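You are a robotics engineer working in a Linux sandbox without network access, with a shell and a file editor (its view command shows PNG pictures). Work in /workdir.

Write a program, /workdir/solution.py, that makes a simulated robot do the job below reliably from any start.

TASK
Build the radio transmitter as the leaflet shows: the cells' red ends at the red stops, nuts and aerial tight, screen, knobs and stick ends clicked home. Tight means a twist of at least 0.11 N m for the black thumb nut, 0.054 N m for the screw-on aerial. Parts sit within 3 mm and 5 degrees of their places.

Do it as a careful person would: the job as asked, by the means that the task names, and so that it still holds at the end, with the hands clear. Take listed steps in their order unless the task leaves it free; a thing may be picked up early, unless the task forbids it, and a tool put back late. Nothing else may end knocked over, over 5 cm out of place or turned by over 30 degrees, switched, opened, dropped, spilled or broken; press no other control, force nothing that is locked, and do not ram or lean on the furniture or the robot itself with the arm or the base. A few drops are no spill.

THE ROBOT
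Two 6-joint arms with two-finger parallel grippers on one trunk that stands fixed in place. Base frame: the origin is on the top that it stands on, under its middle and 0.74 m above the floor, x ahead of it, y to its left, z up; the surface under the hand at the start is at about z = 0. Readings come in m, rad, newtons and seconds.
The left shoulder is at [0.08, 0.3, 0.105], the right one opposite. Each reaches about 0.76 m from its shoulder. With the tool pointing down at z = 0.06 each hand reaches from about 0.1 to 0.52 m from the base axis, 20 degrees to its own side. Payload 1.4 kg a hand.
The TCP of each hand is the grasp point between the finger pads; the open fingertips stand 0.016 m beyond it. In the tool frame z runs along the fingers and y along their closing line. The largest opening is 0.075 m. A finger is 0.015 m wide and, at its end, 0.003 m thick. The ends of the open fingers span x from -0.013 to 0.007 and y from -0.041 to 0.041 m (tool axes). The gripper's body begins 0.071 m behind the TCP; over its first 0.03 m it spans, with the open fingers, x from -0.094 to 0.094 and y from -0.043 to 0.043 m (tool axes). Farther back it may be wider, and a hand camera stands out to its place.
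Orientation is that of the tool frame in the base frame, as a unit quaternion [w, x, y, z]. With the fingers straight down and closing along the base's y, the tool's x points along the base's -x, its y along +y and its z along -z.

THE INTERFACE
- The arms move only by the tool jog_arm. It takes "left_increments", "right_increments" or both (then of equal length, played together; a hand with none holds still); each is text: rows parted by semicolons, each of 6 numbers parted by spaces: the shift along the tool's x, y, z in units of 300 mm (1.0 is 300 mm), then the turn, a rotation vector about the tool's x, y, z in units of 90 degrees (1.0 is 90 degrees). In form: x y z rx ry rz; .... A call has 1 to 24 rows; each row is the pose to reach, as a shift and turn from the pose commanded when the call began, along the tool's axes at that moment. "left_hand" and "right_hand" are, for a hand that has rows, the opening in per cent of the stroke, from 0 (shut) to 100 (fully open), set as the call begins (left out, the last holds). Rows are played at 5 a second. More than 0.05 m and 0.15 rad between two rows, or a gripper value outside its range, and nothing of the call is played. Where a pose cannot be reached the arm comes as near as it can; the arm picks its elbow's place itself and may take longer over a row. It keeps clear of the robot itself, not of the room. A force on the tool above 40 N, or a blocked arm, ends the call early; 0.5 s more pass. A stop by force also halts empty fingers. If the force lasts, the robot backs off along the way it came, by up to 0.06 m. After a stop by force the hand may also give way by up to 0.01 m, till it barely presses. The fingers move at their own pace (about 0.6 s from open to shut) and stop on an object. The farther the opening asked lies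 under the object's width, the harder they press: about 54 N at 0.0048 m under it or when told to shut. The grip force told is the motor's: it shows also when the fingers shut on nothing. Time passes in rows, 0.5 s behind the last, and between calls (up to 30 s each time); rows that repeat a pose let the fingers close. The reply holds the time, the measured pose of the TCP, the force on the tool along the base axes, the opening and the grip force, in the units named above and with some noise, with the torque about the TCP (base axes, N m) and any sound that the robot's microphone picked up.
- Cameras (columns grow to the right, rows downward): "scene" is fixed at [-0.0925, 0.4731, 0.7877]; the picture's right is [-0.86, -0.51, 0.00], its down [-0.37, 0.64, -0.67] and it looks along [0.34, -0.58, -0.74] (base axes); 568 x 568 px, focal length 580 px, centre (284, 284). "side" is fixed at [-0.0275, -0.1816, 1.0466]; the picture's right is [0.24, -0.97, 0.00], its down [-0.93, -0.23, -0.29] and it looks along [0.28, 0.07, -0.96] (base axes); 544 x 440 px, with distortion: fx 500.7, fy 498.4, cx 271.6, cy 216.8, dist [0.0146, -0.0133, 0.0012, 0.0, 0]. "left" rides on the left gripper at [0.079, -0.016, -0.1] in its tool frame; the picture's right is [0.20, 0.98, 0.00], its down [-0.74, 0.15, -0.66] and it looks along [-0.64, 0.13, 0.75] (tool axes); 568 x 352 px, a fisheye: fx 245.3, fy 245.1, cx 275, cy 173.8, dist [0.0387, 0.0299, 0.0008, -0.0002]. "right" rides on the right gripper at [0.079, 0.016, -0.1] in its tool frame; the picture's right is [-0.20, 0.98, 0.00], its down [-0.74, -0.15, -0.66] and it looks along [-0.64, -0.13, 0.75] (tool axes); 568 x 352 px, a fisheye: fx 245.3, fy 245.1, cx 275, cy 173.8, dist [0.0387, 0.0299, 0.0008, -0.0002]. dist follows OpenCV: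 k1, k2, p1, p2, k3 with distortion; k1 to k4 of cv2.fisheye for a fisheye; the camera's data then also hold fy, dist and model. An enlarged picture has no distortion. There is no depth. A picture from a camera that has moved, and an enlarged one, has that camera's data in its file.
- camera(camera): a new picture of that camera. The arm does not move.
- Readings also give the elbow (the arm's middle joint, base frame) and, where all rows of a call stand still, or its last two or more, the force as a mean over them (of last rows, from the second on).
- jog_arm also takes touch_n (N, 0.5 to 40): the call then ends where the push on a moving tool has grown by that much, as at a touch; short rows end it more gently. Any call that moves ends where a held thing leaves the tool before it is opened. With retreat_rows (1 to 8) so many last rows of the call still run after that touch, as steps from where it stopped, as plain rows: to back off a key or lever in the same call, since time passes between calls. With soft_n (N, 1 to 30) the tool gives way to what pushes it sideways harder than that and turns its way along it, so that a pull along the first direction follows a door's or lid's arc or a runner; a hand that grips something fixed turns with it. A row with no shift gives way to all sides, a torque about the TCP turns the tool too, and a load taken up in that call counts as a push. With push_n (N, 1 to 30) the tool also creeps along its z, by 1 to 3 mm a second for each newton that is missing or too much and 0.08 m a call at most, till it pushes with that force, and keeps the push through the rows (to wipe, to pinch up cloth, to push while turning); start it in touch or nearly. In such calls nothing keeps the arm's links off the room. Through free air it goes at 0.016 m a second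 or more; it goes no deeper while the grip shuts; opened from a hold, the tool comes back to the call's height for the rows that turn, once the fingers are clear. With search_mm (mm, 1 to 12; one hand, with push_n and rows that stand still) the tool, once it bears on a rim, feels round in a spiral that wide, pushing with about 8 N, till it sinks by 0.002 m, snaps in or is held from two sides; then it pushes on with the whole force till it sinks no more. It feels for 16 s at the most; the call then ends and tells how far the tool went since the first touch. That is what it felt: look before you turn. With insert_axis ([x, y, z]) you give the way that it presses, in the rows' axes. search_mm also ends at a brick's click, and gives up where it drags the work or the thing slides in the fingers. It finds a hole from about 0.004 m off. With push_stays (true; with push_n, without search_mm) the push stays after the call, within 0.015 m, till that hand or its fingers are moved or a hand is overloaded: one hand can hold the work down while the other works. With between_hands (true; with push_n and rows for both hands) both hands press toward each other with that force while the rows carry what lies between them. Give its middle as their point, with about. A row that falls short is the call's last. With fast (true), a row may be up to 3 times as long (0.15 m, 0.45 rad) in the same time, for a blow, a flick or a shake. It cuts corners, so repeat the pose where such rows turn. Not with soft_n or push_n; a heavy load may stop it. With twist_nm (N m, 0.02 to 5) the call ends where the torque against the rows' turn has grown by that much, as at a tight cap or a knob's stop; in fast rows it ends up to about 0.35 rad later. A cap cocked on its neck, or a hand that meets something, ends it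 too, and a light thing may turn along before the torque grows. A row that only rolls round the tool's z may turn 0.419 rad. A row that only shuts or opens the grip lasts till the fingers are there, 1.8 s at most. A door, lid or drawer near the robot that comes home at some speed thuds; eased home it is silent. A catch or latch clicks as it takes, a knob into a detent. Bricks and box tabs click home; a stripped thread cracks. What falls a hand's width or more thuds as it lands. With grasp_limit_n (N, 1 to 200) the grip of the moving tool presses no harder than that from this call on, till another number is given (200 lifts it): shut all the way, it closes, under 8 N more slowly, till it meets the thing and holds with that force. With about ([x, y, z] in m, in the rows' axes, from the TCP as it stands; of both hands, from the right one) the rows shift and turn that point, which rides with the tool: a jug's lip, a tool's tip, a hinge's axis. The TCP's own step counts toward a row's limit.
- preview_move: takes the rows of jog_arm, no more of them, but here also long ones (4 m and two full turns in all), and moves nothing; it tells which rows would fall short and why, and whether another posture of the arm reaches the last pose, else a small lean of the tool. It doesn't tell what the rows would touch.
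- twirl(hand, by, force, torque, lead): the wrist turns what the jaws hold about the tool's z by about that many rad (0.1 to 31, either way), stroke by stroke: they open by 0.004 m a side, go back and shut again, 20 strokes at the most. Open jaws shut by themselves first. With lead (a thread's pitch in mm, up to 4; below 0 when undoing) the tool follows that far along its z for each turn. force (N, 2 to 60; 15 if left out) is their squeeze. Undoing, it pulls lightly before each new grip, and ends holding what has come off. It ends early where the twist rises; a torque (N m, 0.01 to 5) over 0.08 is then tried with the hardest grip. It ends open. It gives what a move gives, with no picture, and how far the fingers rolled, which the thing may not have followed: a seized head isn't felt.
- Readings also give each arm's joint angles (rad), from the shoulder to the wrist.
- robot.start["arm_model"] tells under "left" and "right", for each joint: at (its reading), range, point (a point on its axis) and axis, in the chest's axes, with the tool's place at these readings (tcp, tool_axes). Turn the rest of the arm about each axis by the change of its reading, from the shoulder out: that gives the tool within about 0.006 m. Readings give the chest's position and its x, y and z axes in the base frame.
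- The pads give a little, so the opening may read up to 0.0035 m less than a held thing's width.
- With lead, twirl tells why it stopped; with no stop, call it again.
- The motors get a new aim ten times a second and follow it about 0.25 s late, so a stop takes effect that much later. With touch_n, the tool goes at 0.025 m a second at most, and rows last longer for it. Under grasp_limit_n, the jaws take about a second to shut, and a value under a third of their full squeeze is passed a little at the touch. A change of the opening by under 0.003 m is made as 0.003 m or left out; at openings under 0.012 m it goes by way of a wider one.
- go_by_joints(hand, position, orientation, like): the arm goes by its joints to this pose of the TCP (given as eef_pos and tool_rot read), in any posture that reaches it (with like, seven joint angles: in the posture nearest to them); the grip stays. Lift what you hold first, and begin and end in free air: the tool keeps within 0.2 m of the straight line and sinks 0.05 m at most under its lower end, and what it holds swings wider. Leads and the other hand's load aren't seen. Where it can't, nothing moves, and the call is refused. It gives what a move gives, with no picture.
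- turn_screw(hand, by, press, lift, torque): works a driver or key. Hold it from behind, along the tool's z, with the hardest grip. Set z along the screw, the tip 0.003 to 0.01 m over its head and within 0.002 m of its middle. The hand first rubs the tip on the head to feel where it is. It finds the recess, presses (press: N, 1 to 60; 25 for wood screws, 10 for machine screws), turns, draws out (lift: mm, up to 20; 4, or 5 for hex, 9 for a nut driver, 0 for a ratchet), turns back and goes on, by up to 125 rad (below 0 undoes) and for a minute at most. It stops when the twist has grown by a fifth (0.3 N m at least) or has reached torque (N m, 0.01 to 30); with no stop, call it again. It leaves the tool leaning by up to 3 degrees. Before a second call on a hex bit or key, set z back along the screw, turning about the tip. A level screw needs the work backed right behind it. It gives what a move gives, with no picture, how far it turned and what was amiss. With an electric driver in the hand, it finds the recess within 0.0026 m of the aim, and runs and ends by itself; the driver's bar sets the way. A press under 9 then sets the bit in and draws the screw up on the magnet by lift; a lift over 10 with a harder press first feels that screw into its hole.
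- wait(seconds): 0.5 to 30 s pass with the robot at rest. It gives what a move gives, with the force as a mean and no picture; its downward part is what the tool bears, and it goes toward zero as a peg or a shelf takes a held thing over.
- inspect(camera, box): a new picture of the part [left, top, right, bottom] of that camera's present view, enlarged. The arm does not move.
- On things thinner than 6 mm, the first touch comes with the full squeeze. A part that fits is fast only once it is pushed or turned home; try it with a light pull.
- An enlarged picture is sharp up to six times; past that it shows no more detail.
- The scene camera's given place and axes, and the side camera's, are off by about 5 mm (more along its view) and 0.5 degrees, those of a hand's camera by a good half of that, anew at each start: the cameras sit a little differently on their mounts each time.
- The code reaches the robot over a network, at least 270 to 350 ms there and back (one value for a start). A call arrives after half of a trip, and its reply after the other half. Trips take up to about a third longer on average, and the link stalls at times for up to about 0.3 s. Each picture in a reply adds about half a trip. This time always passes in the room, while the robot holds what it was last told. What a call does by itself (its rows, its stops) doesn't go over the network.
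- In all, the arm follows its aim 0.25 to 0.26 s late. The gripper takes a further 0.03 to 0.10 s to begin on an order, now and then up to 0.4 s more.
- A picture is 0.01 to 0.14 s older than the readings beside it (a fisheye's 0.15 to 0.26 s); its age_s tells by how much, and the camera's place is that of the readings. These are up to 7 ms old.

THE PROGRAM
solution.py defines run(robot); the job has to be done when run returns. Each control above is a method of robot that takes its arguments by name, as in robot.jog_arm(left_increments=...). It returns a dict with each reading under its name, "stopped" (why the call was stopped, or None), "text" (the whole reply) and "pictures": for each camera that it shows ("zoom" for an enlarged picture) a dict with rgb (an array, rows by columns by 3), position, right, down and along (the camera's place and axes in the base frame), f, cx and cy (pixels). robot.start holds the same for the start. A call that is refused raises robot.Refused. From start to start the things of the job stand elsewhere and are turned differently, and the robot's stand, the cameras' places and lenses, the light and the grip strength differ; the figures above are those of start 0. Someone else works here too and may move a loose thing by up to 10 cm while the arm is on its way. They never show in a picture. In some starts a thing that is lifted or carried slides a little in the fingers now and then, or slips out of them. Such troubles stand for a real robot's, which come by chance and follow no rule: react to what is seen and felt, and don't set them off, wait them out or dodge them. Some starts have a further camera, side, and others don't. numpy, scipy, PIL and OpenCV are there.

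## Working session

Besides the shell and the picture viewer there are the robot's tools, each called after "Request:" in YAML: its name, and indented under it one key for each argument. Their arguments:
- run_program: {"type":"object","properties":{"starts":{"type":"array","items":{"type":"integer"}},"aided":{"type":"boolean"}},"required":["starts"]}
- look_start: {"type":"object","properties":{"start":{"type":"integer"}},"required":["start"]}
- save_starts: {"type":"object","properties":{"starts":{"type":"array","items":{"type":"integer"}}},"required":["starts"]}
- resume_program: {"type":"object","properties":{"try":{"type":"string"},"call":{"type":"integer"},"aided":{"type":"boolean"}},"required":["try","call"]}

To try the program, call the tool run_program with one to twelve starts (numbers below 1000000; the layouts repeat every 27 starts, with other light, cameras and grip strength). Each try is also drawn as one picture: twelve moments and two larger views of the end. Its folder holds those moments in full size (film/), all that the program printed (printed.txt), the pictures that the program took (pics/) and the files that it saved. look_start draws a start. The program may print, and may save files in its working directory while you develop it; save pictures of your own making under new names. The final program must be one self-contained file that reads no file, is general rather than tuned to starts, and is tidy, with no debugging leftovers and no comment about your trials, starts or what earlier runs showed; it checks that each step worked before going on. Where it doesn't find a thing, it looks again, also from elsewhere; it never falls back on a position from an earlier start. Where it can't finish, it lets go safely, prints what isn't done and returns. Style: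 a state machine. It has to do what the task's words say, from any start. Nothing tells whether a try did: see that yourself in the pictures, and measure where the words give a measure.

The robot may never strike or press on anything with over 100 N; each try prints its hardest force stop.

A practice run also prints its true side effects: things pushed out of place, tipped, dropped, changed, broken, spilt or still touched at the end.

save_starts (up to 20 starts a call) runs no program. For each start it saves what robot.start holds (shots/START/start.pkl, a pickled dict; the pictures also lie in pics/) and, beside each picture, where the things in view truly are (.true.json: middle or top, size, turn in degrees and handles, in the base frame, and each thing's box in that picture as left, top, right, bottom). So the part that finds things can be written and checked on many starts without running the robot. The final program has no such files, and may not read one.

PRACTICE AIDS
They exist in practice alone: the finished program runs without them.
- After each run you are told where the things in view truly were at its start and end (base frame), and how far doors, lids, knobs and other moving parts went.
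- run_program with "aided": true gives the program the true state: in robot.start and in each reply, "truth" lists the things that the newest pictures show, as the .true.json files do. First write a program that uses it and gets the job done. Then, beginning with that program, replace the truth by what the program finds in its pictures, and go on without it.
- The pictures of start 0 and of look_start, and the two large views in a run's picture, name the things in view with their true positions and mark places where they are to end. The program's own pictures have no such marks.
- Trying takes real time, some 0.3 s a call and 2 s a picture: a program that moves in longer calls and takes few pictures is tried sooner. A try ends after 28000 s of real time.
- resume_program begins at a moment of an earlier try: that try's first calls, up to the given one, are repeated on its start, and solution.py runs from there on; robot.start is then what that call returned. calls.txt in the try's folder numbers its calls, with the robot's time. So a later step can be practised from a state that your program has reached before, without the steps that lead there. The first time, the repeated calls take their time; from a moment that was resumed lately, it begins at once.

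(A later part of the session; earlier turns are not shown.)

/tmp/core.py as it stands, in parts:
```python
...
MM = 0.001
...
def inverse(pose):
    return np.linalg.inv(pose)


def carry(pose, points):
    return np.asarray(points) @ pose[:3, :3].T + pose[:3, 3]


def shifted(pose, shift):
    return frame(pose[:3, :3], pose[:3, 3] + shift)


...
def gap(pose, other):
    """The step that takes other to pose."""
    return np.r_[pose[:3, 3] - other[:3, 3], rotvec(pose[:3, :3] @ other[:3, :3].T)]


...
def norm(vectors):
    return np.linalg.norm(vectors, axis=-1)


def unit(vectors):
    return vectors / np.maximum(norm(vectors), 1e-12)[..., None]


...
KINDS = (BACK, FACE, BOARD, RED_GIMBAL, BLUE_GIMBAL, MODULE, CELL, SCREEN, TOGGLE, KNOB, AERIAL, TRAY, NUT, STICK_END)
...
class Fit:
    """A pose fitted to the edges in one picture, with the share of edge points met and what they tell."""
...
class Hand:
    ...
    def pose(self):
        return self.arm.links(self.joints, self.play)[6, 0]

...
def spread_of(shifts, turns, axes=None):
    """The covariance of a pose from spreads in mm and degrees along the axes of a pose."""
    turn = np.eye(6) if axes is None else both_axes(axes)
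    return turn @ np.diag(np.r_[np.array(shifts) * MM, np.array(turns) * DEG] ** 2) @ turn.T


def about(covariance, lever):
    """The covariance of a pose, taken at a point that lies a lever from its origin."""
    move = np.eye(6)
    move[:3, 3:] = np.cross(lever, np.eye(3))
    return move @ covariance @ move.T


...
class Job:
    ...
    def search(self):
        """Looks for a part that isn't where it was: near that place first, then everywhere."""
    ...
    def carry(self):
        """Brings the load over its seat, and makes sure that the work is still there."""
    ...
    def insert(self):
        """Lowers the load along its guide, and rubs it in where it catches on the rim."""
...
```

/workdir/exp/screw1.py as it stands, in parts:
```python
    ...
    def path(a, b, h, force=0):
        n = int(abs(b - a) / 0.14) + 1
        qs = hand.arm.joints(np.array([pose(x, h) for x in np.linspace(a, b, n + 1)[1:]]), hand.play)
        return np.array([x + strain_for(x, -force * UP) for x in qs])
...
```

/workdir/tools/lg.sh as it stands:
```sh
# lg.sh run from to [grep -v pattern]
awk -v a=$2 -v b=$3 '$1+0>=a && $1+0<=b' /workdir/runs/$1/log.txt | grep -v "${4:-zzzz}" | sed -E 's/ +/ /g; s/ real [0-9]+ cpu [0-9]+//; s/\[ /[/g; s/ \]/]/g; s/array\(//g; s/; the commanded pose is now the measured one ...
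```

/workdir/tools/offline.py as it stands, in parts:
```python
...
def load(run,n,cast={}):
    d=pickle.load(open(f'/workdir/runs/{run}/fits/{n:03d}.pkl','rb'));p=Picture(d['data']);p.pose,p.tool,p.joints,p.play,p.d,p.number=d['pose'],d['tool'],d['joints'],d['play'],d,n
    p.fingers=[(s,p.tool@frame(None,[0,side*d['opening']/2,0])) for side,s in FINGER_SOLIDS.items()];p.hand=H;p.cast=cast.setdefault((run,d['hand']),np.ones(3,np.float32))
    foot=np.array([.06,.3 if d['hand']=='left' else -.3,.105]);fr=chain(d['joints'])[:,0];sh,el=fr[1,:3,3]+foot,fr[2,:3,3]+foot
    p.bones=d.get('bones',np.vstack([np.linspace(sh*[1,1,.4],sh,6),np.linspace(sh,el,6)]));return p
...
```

View /workdir/view/m.jpg

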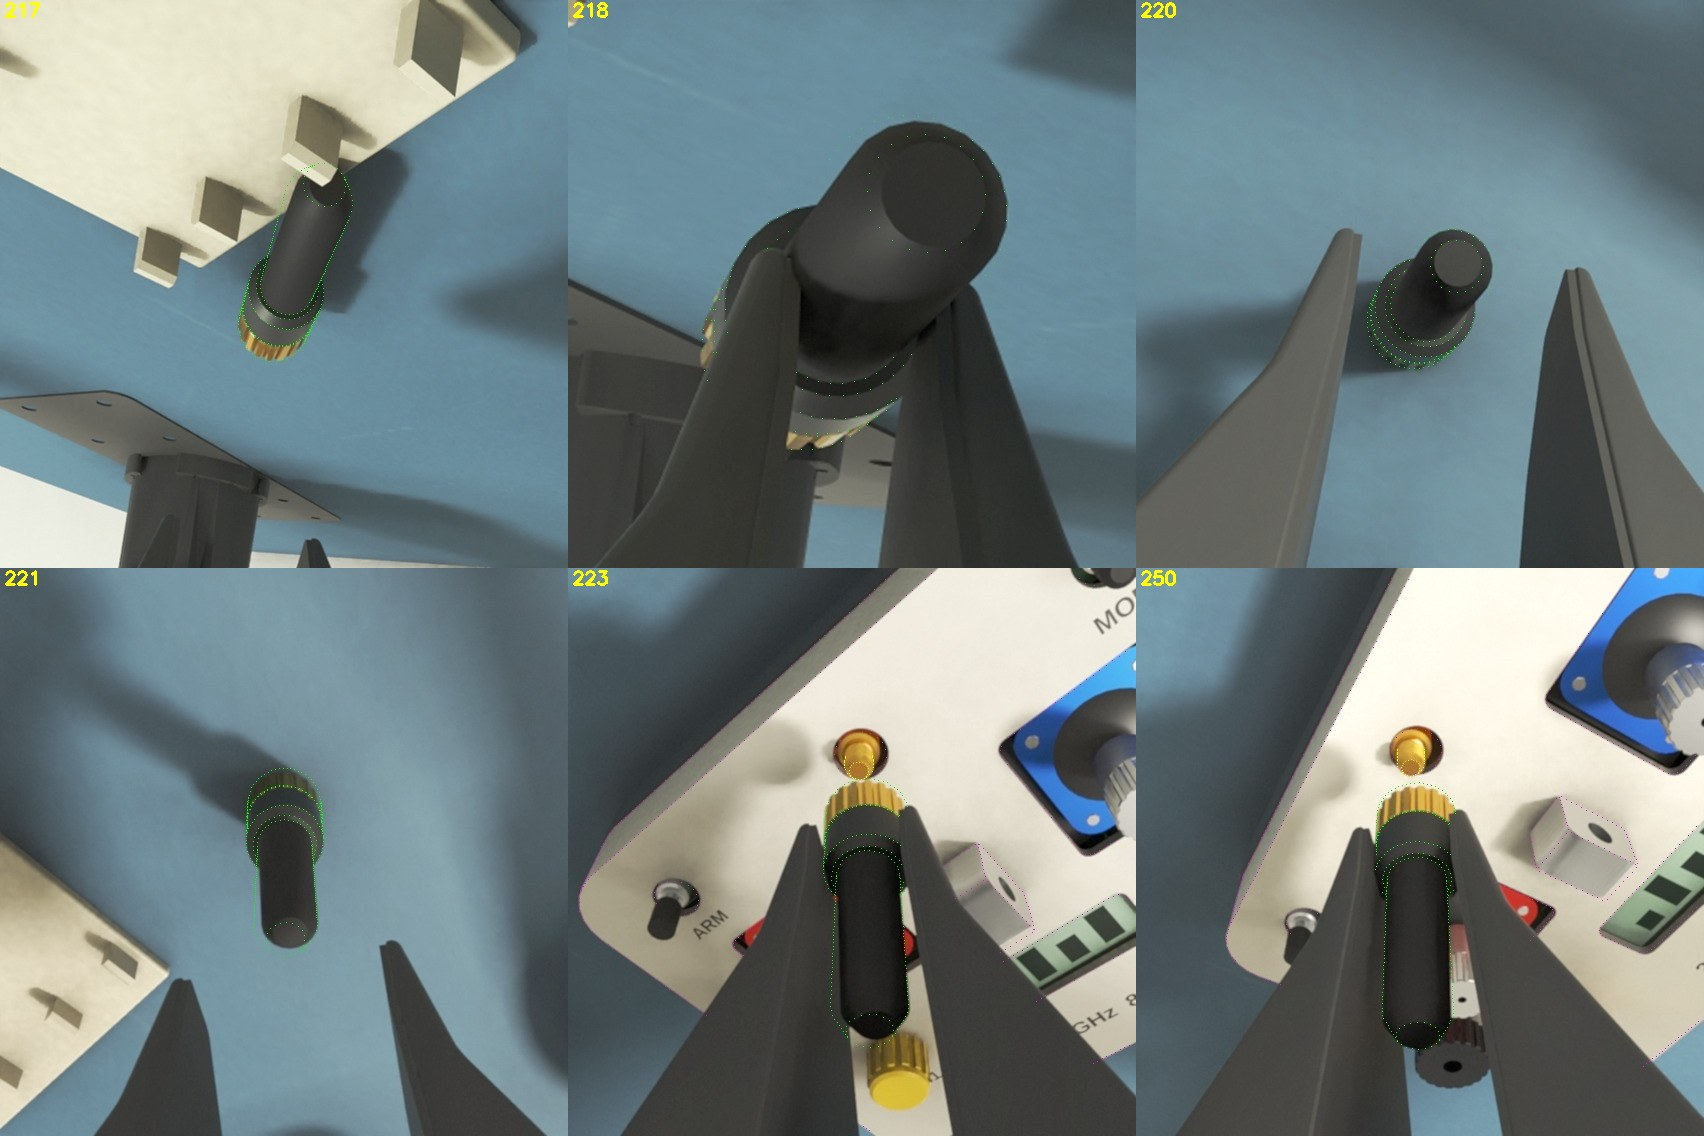

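```bash
cd /workdir; sed -n '/^class Outline/,$p' src/d_vision.py; cat tools/offline.py
```

```text
class Outline:
    """The edge points of a shape that should show in a picture, given what stands in front of it."""

    def __init__(self, picture, shape, pose, screens=(), most=700):
        self.picture = picture
        eye = picture.pose[:3, 3]
        shown = shape.visible(carry(inverse(pose), eye))
        shown = shown[picture.holds(picture.project(carry(pose, shape.points[shown])), 4)]
        for solids, place in screens:
            local = inverse(place)
            shown = shown[~hidden(solids, carry(local @ pose, shape.points[shown]), carry(local, eye))]
        sight = unit(carry(inverse(pose), eye) - shape.points[shown])
        shown = shown[np.abs((sight * shape.tangents[shown]).sum(1)) < 0.96]
        if len(shown) > most:
            shown = shown[np.linspace(0, len(shown) - 1, most).astype(int)]
        self.numbers, self.points, self.tangents = shown, shape.points[shown], shape.tangents[shown]

    def drawn(self, pose):
        """The pixels of the points and the normals of their edges."""
        pixels = self.picture.project(carry(pose, self.points))
        along = unit(self.picture.project(carry(pose, self.points + self.tangents * 0.2 * MM)) - pixels)
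        return pixels, along[:, ::-1] * [1, -1]

    def rates(self, pose, normals):
        """How far each point moves across its edge, in pixels, for a step of the pose."""
        places = carry(pose, self.points)
        pixels = self.picture.project(places)
        slopes = np.stack([((self.picture.project(places + axis * 1e-5) - pixels) * normals).sum(1) / 1e-5
                           for axis in np.eye(3)], 1)
        return np.c_[slopes, np.cross(places - pose[:3, 3], slopes)]

    def steps(self, pixels, normals, reach):
        """The places and strengths of the steps of tone that lie across each edge point."""
        across = np.arange(-reach - 2, reach + 3)
        along = normals[:, ::-1] * [1, -1]
        grid = (pixels[:, None, None] + np.array([-1.5, 0, 1.5])[:, None, None] * along[:, None, None]
                + across[:, None] * normals[:, None, None])
        profile = self.picture.sample(self.picture.tones, grid).mean(1)
        slope = np.sqrt(((profile[:, 2:] - profile[:, :-2]) ** 2).mean(2)) / 2
        before, here, after = slope[:, :-2], slope[:, 1:-1], slope[:, 2:]
        peak = (here >= before) & (here > after) & (here > 0.008)
        places = across[2:-2] + 0.5 * (before - after) / np.minimum(before - 2 * here + after, -1e-9)
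        return np.where(peak, places, 1e3), np.where(peak, here, 0)


class Fit:
    """A pose fitted to the edges in one picture, with the share of edge points met and what they tell."""

    def __init__(self, picture, shape, pose, spread, screens=(), reaches=(8, 4, 2)):
        self.picture, self.pose, self.score, self.count = picture, pose, 0.0, 0
        self.weight = np.zeros((6, 6))
        prior = np.diag(np.asarray(spread, float) ** -2) if np.ndim(spread) == 1 else np.linalg.inv(spread)
        for reach in reaches:
            outline = Outline(picture, shape, self.pose, screens)
            self.count = len(outline.points)
            if self.count < 12:
                self.score = 0.0
                return
            pixels, normals = outline.drawn(self.pose)
            rates = outline.rates(self.pose, normals)
            places, strengths = outline.steps(pixels, normals, reach + 1)
            worth = np.sqrt(np.minimum(strengths / 0.05, 1))
            behind, step = gap(self.pose, pose), np.zeros(6)
            for width in np.geomspace(reach * 0.6, max(reach * 0.25, 0.7), 6):
                misses = places - (rates @ step)[:, None]
                pull = worth * np.exp(-0.5 * (misses / width) ** 2)
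                weights = pull.sum(1)
                aims = (pull * places).sum(1) / np.maximum(weights, 1e-9)
                weights = np.minimum(weights, 1) / (width ** 2 * max(6.0, self.count / 25))
                self.weight = rates.T @ (rates * weights[:, None])
                step = np.linalg.solve(self.weight + prior, rates.T @ (weights * aims) - prior @ behind)
            self.pose = nudged(self.pose, step)
        misses = places - (rates @ step)[:, None]
        self.met = (worth * np.exp(-0.5 * (misses / 1.2) ** 2)).max(1)
        self.score, self.outline = float(self.met.mean()), outline


def slide(picture, shape, pose, reach, screens=()):
    """The pose shifted across the view, by up to reach pixels, to where its edges meet most contrast."""
    outline = Outline(picture, shape, pose, screens, most=300)
    if len(outline.points) < 12:
        return pose, 0.0
    pixels, normals = outline.drawn(pose)
    if not hasattr(picture, "contrast"):
        across, down = (cv2.Sobel(picture.tones, cv2.CV_32F, *order, scale=1 / 8) for order in ((1, 0), (0, 1)))
        picture.contrast = []
        for angle in np.arange(8) * np.pi / 8:
            along, aside = (np.sqrt(((across * np.cos(a) + down * np.sin(a)) ** 2).mean(2, dtype=np.float32))
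                            for a in (angle, angle + np.pi / 2))
            strength = np.clip((along - aside - 0.004) / 0.03, 0, 1).astype(np.float32)
            picture.contrast.append(cv2.GaussianBlur(cv2.dilate(strength, np.ones((3, 3))), (0, 0), 1.0))
    total = np.zeros((2 * reach + 1, 2 * reach + 1), np.float32)
    bins = np.rint(np.arctan2(normals[:, 1], normals[:, 0]) / np.pi * 8).astype(int) % 8
    for (u, v), number in zip(np.rint(pixels).astype(int), bins):
        left, top = max(u - reach, 0), max(v - reach, 0)
        patch = picture.contrast[number][top:v + reach + 1, left:u + reach + 1]
        total[top - v + reach:, left - u + reach:][:patch.shape[0], :patch.shape[1]] += patch
    row, column = np.unravel_index(total.argmax(), total.shape)
    eye, middle = picture.pose[:3, 3], carry(pose, outline.points.mean(0))
    moved = eye + picture.rays(picture.project(middle) + [column - reach, row - reach]) * norm(middle - eye)
    return shifted(pose, moved - middle), float(total.max()) / len(pixels)

"""helpers to rebuild pictures of a run"""
import pickle,glob,sys
sys.path.insert(0,'/tmp')
from core import *
np.set_printoptions(precision=2,suppress=True,linewidth=200)
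class H:
    load=None
def load(run,n,cast={}):
    d=pickle.load(open(f'/workdir/runs/{run}/fits/{n:03d}.pkl','rb'));p=Picture(d['data']);p.pose,p.tool,p.joints,p.play,p.d,p.number=d['pose'],d['tool'],d['joints'],d['play'],d,n
    p.fingers=[(s,p.tool@frame(None,[0,side*d['opening']/2,0])) for side,s in FINGER_SOLIDS.items()];p.hand=H;p.cast=cast.setdefault((run,d['hand']),np.ones(3,np.float32))
    foot=np.array([.06,.3 if d['hand']=='left' else -.3,.105]);fr=chain(d['joints'])[:,0];sh,el=fr[1,:3,3]+foot,fr[2,:3,3]+foot
    p.bones=d.get('bones',np.vstack([np.linspace(sh*[1,1,.4],sh,6),np.linspace(sh,el,6)]));return p
PAL=np.array([[0,0,0],[60,90,140],[255,0,0],[255,140,0],[255,255,0],[0,220,0],[0,0,255],[50,50,50],[130,130,130],[255,255,255]],np.uint8)
def crops(ps,point,r=60,size=300):
    o=[]
    for p in ps:
        c=p.project(np.array(point))
        if p.holds(c,15):
            u,v=np.clip(c.astype(int),r,p.size-r);a=[cv2.resize(x[v-r:v+r,u-r:u+r],(size,size),interpolation=0) for x in(p.rgb,PAL[tones_of(p)])];cv2.putText(a[0],str(p.number),(3,16),0,.6,(255,255,0),2);o.append(np.vstack(a))
    cv2.imwrite('/workdir/view/m.jpg',np.hstack(o[:5])[...,::-1])
```

```bash
cd /workdir; export OMP_NUM_THREADS=1 OPENBLAS_NUM_THREADS=1; cat > tools/inhand.py <<'EOF'
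import sys,re,time;sys.path.insert(0,'/workdir/tools')
from offline import *
K={k.name:k for k in KINDS};SC=np.array([1e3]*3+[57.3]*3)
for run in sys.argv[1:]:
  last=None
  for l in open(f'/workdir/runs/{run}/log.txt'):
    if '== grasp' in l: last=None
    m=re.search(r'pic (\d+) load (.*) (True|False)',l)
    if not m: continue
    last=(last or 0)+1
    if last>2: continue
    n,name=int(m.group(1)),m.group(2);p=load(run,n);r=[f for f in p.d['fits'] if f[0]==name][0];shape=K[name].shape;tool=p.tool;e=r[1];p.pose=r[3]
    lever=e[:3,3]-carry(tool,[0,0,12*MM]);loose=about(spread_of([2.5,.3,4],[1,12,1],tool),lever);t=time.time()
    f0=Fit(p,shape,e,about(spread_of([.8,.3,.5],[.7,1.5,.7],tool),lever),p.fingers,(2,2))
    ray=unit(carry(e,shape.middle)-p.pose[:3,3]);fits=[Fit(p,shape,shifted(e,ray*d*MM),loose,p.fingers,(6,4,2,2)) for d in(0,-3,3,-6,6)]
    b=max(fits,key=lambda f:f.score);g=gap(inverse(tool)@b.pose,inverse(tool)@e)*SC
    if norm(g[:3])>1: print(run[4:],n,last,name,'%.2f -> %.2f'%(f0.score,b.score),g.round(1),' '.join('%.2f'%f.score for f in fits),'%.1fs'%(time.time()-t))
EOF
python tools/inhand.py 016_start4 016_start15 016_start9 016_start13
```

```text
start4 101 1 cell 0.72 -> 0.74 [-1.2  0.2  1.3  0.  -0.8 -0.2] 0.74 0.72 0.74 0.71 0.74 0.0s
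start4 102 2 cell 0.72 -> 0.74 [-1.1  0.2  1.1  0.1 -0.7 -0. ] 0.74 0.72 0.74 0.72 0.73 0.0s
start4 202 2 stick end 0.46 -> 0.50 [ 1.8  0.5 -3.2  0.1 -1.3 -0.6] 0.46 0.49 0.45 0.50 0.40 0.0s
start4 205 1 stick end 0.60 -> 0.60 [ 1.5  0.  -1.8 -0.7  1.  -0.5] 0.60 0.60 0.60 0.49 0.46 0.0s
start4 215 2 aerial 0.61 -> 0.64 [ 1.1  0.1 -2.2 -0.  -1.2 -0.6] 0.62 0.64 0.60 0.62 0.52 0.0s
start4 222 1 aerial 0.55 -> 0.56 [-1.3 -0.4  2.1  0.3  0.4 -0. ] 0.56 0.54 0.56 0.46 0.53 0.1s
start4 223 2 aerial 0.61 -> 0.63 [-1.1 -0.4  2.2  0.2  0.9 -0. ] 0.62 0.59 0.63 0.53 0.62 0.1s
start4 236 1 aerial 0.54 -> 0.57 [-2.7 -0.9  6.7  0.2  5.  -0. ] 0.54 0.53 0.53 0.49 0.57 0.1s
start4 237 2 aerial 0.59 -> 0.65 [-3.  -1.   6.9  0.3  4.5  0. ] 0.59 0.58 0.58 0.55 0.65 0.1s
start4 249 1 aerial 0.53 -> 0.56 [-1.1 -0.3  2.7 -0.6  2.1  0. ] 0.53 0.52 0.56 0.49 0.52 0.1s
start15 63 1 toggle 0.74 -> 0.84 [ 1.  -0.1 -1.9 -0.2 -0.6 -0. ] 0.84 0.84 0.83 0.83 0.82 0.1s
start15 64 2 toggle 0.80 -> 0.85 [ 1.2 -0.2 -2.2 -0.2 -0.8  0. ] 0.85 0.85 0.84 0.84 0.81 0.1s
start15 101 1 thumb nut 0.52 -> 0.55 [ 1.5  0.8 -2.2 -1.   0.2 -0.1] 0.51 0.55 0.47 0.54 0.49 0.0s
start15 131 1 stick end 0.58 -> 0.62 [ 1.5  0.3 -2.4  0.2 -0.  -0. ] 0.59 0.62 0.59 0.61 0.46 0.0s
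start15 132 2 stick end 0.51 -> 0.51 [-1.  -0.4  2.1  0.5  1.3  0.2] 0.51 0.42 0.51 0.47 0.45 0.0s
start15 135 1 stick end 0.49 -> 0.50 [ 0.7 -0.1 -1.3 -0.9 -1.2  0.1] 0.49 0.50 0.48 0.48 0.31 0.0s
start15 140 1 stick end 0.49 -> 0.53 [ 2.7  1.  -4.4  0.1 -1.  -0.2] 0.49 0.48 0.48 0.53 0.42 0.0s
start15 148 1 stick end 0.49 -> 0.49 [ 1.9 -0.6 -2.4  0.  -0.2  0. ] 0.49 0.48 0.48 0.49 0.46 0.0s
start15 149 2 stick end 0.61 -> 0.62 [ 0.7 -0.2 -1.  -0.2  0.   0. ] 0.61 0.62 0.60 0.58 0.51 0.0s
start15 153 1 aerial 0.49 -> 0.54 [ 1.8  0.3 -2.2  0.2  0.   0.3] 0.50 0.54 0.48 0.48 0.49 0.0s
start15 154 2 aerial 0.48 -> 0.53 [ 1.7  0.2 -1.9  0.2  0.5  0.3] 0.50 0.53 0.45 0.43 0.46 0.0s
start15 157 1 aerial 0.58 -> 0.60 [-0.9  0.2  2.2  0.6  1.8 -0.1] 0.59 0.56 0.60 0.51 0.56 0.0s
start9 65 2 cell 0.72 -> 0.79 [-1.1 -0.3  1.4 -0.  -0.9 -0.1] 0.79 0.68 0.79 0.59 0.79 0.0s
```

```bash
cd /workdir; bash tools/lg.sh 016_start9 109 128 "take_aim" 170; echo; bash tools/lg.sh 016_start9 175 192 "take_aim" 170;  echo; bash tools/lg.sh 016_start9 238 262 "take_aim" 170; echo;  bash tools/lg.sh 016_start15 402 424 "take_aim" 170
```

```text
109 sweep [37, 38, 39, 40, 41, 42, 43, 44, 45] wall -0.474
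109 find blue gimbal 9 1.7s 0.76 [0.247, 0.449] z1.0
109 find toggle 9 0.4s 0.83 [0.106, -0.005] z1.0
109 == choose board pat 1.00
109 plan board [0.53 0.44 0.02] 11 0.0s [('left', -20, '', 12, 26, 1.0, [0.53, 0.44, 0.])), ('left', -20, '', 12, 26, 0.13, [0.37, 0.06, 0.01]))]
109 == approach board pat 0.97
110 travel right 1 q [-0.1 -0.1 1.6 1.4 0. 0.5] left [0.63 -0.13 0.88 0.07 -0.16 -0.05]
114 travel left 3 q [0.34 0.99 0.56 1.47 0.32 1.14] left [0.15 -0.78 -2.16 0.14 -0.04 -0.05]
115 pic 46 locate board True 0.82 700 moved [1.2 -4.62 1.11 0.07 -0.14 -0.61] z 0.9 tilt 0.13
115 merit 0.839
115 == grasp board pat 0.97
117 glide [1.08 -4.56 -37.31] left [-0.65 0.13 -0.65 -0.07 0.14 0.05]
118 glide [-0.65 0.13 -14.65] left [-0.93 -0.46 -3.55 -0.14 0.17 0.02]
119 glide [-2. 4.1 47.76] left [0.1 0.9 -0.29 0.04 -0.14 0.13]
119 == choose board pat 0.92
119 plan board [0.53 0.44 0.02] 11 0.0s [('left', -20, '', 12, 26, 0.99, [0.53, 0.44, 0.])), ('left', -20, '', 12, 26, 0.13, [0.37, 0.06, 0.01]))]
119 == approach board pat 0.90
123 travel left 1 q [0.33 0.97 0.61 1.44 0.32 1.13] left [0.16 -0.52 0.7 -0.17 0.02 -0.19]
124 pic 47 locate board True 0.807 700 moved [-0.78 1.56 0.22 0.01 -0.06 0.16] z 1.1 tilt 0.19
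124 merit 0.839
124 == grasp board pat 0.90
125 glide [-0.4 0.19 -34.23] left [-0.29 -0.58 0.89 -0.15 -0.04 -0.1]
126 glide [-0.29 -0.58 -13.11] left [0.27 0.2 -0.51 -0.01 0.04 0.05]
127 jog_arm left {'left_hand': 0.0} F [2.1, 0.8, 1.2] T -0.01 op 0.011 55.2 
128 glide [0. 0. 25.] left [0.69 0.08 0.5 0.06 -0.15 -0.03]

175 pic 56 locate back shell True 0.709 700 moved [-0.35 -0.14 0.05 0.03 -0. 0.09] z 0.0 tilt 0.15
175 seated? screen 0.791 [-0.19 -0.27 1.16 -0.75 0.09 -0.29]
175 == choose cell pat 1.00
175 plan cell [0.28 -0.06 0.01] 11 0.0s [('left', -110, '', 18, 32, 0.25, [0.28, -0.06, 0.01])), ('left', -110, '', 18, 26, 0.43, [0.33, 0.05, 0.02]))]
175 == approach cell pat 0.97
179 travel left 3 q [-0.98 0.54 1.29 1.14 0.14 0.55] left [-1.3 0.42 -1.94 0.06 -0.14 -0.06]
180 pic 57 locate cell True 0.837 326 moved [-4.4 -3.01 0.08 -7.39 -1.59 -6.32] z 13.7 tilt 90.32
180 merit 0.814
180 == grasp cell pat 0.97
181 glide [-5.2 -1.39 -39.09] left [-1.06 1.18 0.58 -0.24 -0.03 0.11]
182 glide [-1.06 1.18 -13.42] left [-0.69 0.67 -3.16 0.19 0.2 0.05]
183 glide [4.51 2.06 49.93] left [1.09 -2.1 -0.83 -0.08 0.06 -0.17]
183 == choose cell pat 0.92
183 plan cell [0.28 -0.06 0.01] 11 0.0s [('left', -110, '', 18, 32, 0.29, [0.28, -0.06, 0.01])), ('left', -110, '', 18, 26, 0.43, [0.33, 0.05, 0.02]))]
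183 == approach cell pat 0.90
187 travel left 3 q [-0.97 0.44 1.42 1.03 0.24 0.66] left [1.36 0.42 -1.83 -0.15 -0.11 0.03]
188 pic 58 locate cell True 0.844 333 moved [-0.24 0.16 -0. -0.09 -0.11 -0.14] z 13.7 tilt 90.24
188 merit 0.823
188 == grasp cell pat 0.90
189 glide [1.75 0.99 -47.84] left [0.12 -0.76 -1.08 -0.07 0.08 0.12]
190 glide [0.12 -0.76 -15.08] left [0.34 -0.68 -0.18 0.02 -0.05 -0.26]
191 glide [0.34 -0.68 -0.18] left [0.58 -0.74 0.23 -0.16 0.04 0.12]
192 glide [0.58 -0.74 0.23] left [0.56 -0.72 0.33 -0.01 -0.01 -0.05]

238 pic 67 locate cell True 0.947 333 moved [-2.22 -0.39 0.7 -0.21 -2.1 -0.16] z 10.8 tilt 90.42
238 merit 0.921
238 == grasp cell pat 0.95
239 glide [-1.82 -0.18 -44.92] left [-0.42 -0.91 -0.59 -0.06 0.09 -0.1]
240 glide [-0.42 -0.91 -14.59] left [0.22 1.16 -0.76 0.27 -0.21 0.03]
241 glide [0.22 1.16 -0.76] left [-0.02 0.11 1.02 0.08 -0.11 0.05]
242 jog_arm left {'left_hand': 0.0} F [-0.7, 0.6, -0.6] T 0.0 op 0.017 55.1 
243 glide [0. 0. 25.] left [-0.54 -0.51 1.43 -0.49 -0.14 0.19]
244 pic 68 load cell True 0.82 off [-0.19 -0.3 0.1 0.02 -0.33 0.12] 
244 == carry cell pat 0.95
245 travel left 5 q [-0.67 0.52 1.32 1. -0.12 -0.39] left [0.5 -0.06 0.03 -0.13 -0.32 -0.11]
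246 pic 69 load cell True 0.829 off [-0.05 -0.33 -0.11 -0.09 -0.12 0.18] 
246 pic 69 locate back shell True 0.735 435 moved [-0.29 0.01 -0.04 -0.03 0. -0.14] z -0.2 tilt 0.11
246 == align cell pat 0.95
247 glide [0.7 0.55 -37.65] left [0.74 -0.07 0.92 -0.04 -0.07 -0.23]
248 pic 70 load cell True 0.85 off [0.01 -0.33 -0.15 -0.21 -0.1 0.04] 
248 pic 70 locate back shell True 0.659 444 moved [0.52 0.05 0.06 0.01 0.03 0.25] z -0.1 tilt 0.11
249 glide [1.61 0.06 0.92] left [1.33 -0.2 0.82 -0.13 0.02 0.1]
250 pic 71 load cell True 0.856 off [-0.01 -0.33 -0.11 -0.21 -0.08 0.03] 
250 pic 71 locate back shell True 0.662 437 moved [0.06 0.14 0.03 0.03 -0. -0.06] z -0.1 tilt 0.08
251 glide [1.28 -0.09 0.82] left [0.19 -0.28 -0.28 0.02 -0. -0.11]
251 == insert cell pat 0.95
252 glide [0.18 -0.28 -5.] left [-0.62 0.29 -2.61 0.13 0.07 0.06]
253 press 2.5 [0.61 0.05 13.4 -0.11 -0.19 -0.17]
254 rub [0.68 -0.08 13.31 -0.19 -0.31 -0.43]
255 pic 72 load cell True 0.841 off [0.01 -0.34 -0.15 -0.24 -0.1 -0.01] 
255 pic 72 locate back shell True 0.676 422 moved [-0.37 0.11 -0. 0.02 -0. 0.05] z -0.1 tilt 0.06
255 == retry cell pat 0.95 h 13.4
257 glide [0. 0. 9.24] left [0.97 -0.65 2.35 -0.16 -0.2 0.15]
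257 == carry cell pat 0.89
258 travel left 5 q [-0.67 0.51 1.33 0.99 -0.11 -0.38] left [0.12 -0.17 -4.08 0.34 0.06 -0.]
259 pic 73 load cell True 0.834 off [-0.08 -0.35 -0.09 -0.07 -0.1 0.12] 
259 pic 73 locate back shell True 0.712 457 moved [-0.02 -0.6 0.2 -0.05 -0.07 -0.24] z 0.1 tilt 0.11
259 == align cell pat 0.89
260 glide [0.16 -0.21 -41.23] left [0.63 -0.82 -0.13 0.13 0.1 -0.18]
261 glide [0.63 -0.82 -0.13] left [1.19 -1.21 1.4 -0.05 -0.31 0.12]
262 pic 74 load cell True 0.854 off [-0.04 -0.34 -0.06 -0.21 -0.13 0.] 
262 pic 74 locate back shell True 0.66 433 moved [0.43 0.46 -0.12 0.03 0.07 0.09] z -0.0 tilt 0.08

402 pic 96 locate back shell True 0.631 165 moved [-0.47 -0.12 -0. 0.11 0.07 0.35] z 0.1 tilt 0.17
402 seated? face shell 0.853 [0.84 0.4 -0.01 -0.16 -0.07 -0.28]
402 == choose thumb nut pat 1.00
402 plan thumb nut [0.43 -0.15 0.01] 2 0.0s [('right', 0, '', 22, 36, 0.06, [0.43, -0.15, 0.])), ('right', 0, '', 22, 36, 0.24, [0.13, 0.09, 0.04]))]
402 == approach thumb nut pat 0.97
403 travel left 2 q [0.1 -0.1 1.6 1.4 -0. 0.29] left [-1.21 0.19 0.67 -0.13 -0. -0.1]
407 travel right 2 q [0.3 0.55 1.27 1.29 -0.01 0.97] left [-2.19 -2.39 -1.62 -0.5 0.54 -0.3]
408 pic 97 locate thumb nut True 0.726 290 moved [-2.21 0.15 0.99 -0.1 -0.1 -0.9] z -0.4 tilt 0.09
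408 merit 0.794
408 == grasp thumb nut pat 0.97
409 glide [-4.65 -1.59 -48.07] left [1.02 -0.79 0.09 -0. -0.26 -0.02]
410 glide [1.02 -0.79 -13.91] left [0.27 -0.58 -0.05 -0. -0.26 0.14]
411 jog_arm right {'right_hand': 0.0} F [0.8, 0.7, 1.3] T 0.0 op 0.0 45.9 
413 glide [6.01 1.53 64.68] left [0.13 -0.27 0.59 -0.08 -0.22 0.02]
413 == choose thumb nut pat 0.92
413 plan thumb nut [0.43 -0.15 0.01] 2 0.0s [('right', 0, '', 22, 36, 0.06, [0.43, -0.15, 0.])), ('right', 0, '', 22, 36, 0.24, [0.13, 0.09, 0.04]))]
413 == approach thumb nut pat 0.90
417 travel right 3 q [0.49 0.56 1.26 1.3 -0.01 -0.92] left [-0.21 -0.43 -0.22 0.07 -0.09 -0.19]
418 pic 98 locate thumb nut False 0.096 307 moved [0. 0. 0. 0. 0. 0.] z -0.4 tilt 0.09
418 == search thumb nut pat 0.90
419 travel right 2 q [0.86 0.01 1.94 1.31 0.52 -1.68] left [-1.13 -0.4 -0.43 -0.27 -0.03 -0.08]
420 sweep [99] wall -0.426
420 find thumb nut 1 0.6s 0.90 [0.42, -0.073] z1.0
420 == choose thumb nut pat 0.90
420 plan thumb nut [0.42 -0.07 0.01] 2 0.0s [('right', 0, '', 22, 36, 0.1, [0.42, -0.07, 0.])), ('right', 0, '', 22, 36, 0.24, [0.13, 0.09, 0.04]))]
420 == approach thumb nut pat 0.87
424 travel right 2 q [0.68 0.54 1.28 1.28 -0.01 -1.74] left [-1.58 -2.69 -4.37 -0.63 0.77 -0.11]
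```

```bash
cd /workdir; ls; wc src/*.py; cat tools/build.sh
```

```text
__pycache__
exp
hard.pkl
pics
runs
shots
solution.py
src
start0
tools
view
    91    261   2071 src/a_head.py
   165   1006   8353 src/b_shapes.py
   264   2209  15400 src/c_parts.py
   157   1002   8609 src/d_vision.py
   202   1285   9991 src/e_arm.py
   123    687   6163 src/f_world.py
   203   1088   9902 src/g_hand.py
   201   1525  12323 src/h_plan.py
   195   1430  10935 src/i_look.py
   189   1360  10879 src/j_find.py
   589   2964  28317 src/m_job.py
   172   1295  10787 src/z_dev.py
  2551  16112 133730 total
#!/bin/bash
# build.sh [extra files]: final = src/[a-y]_*.py only
cd /workdir; cat src/[a-y]_*.py "$@" > solution.py; python -m py_compile solution.py && wc -l solution.py
```

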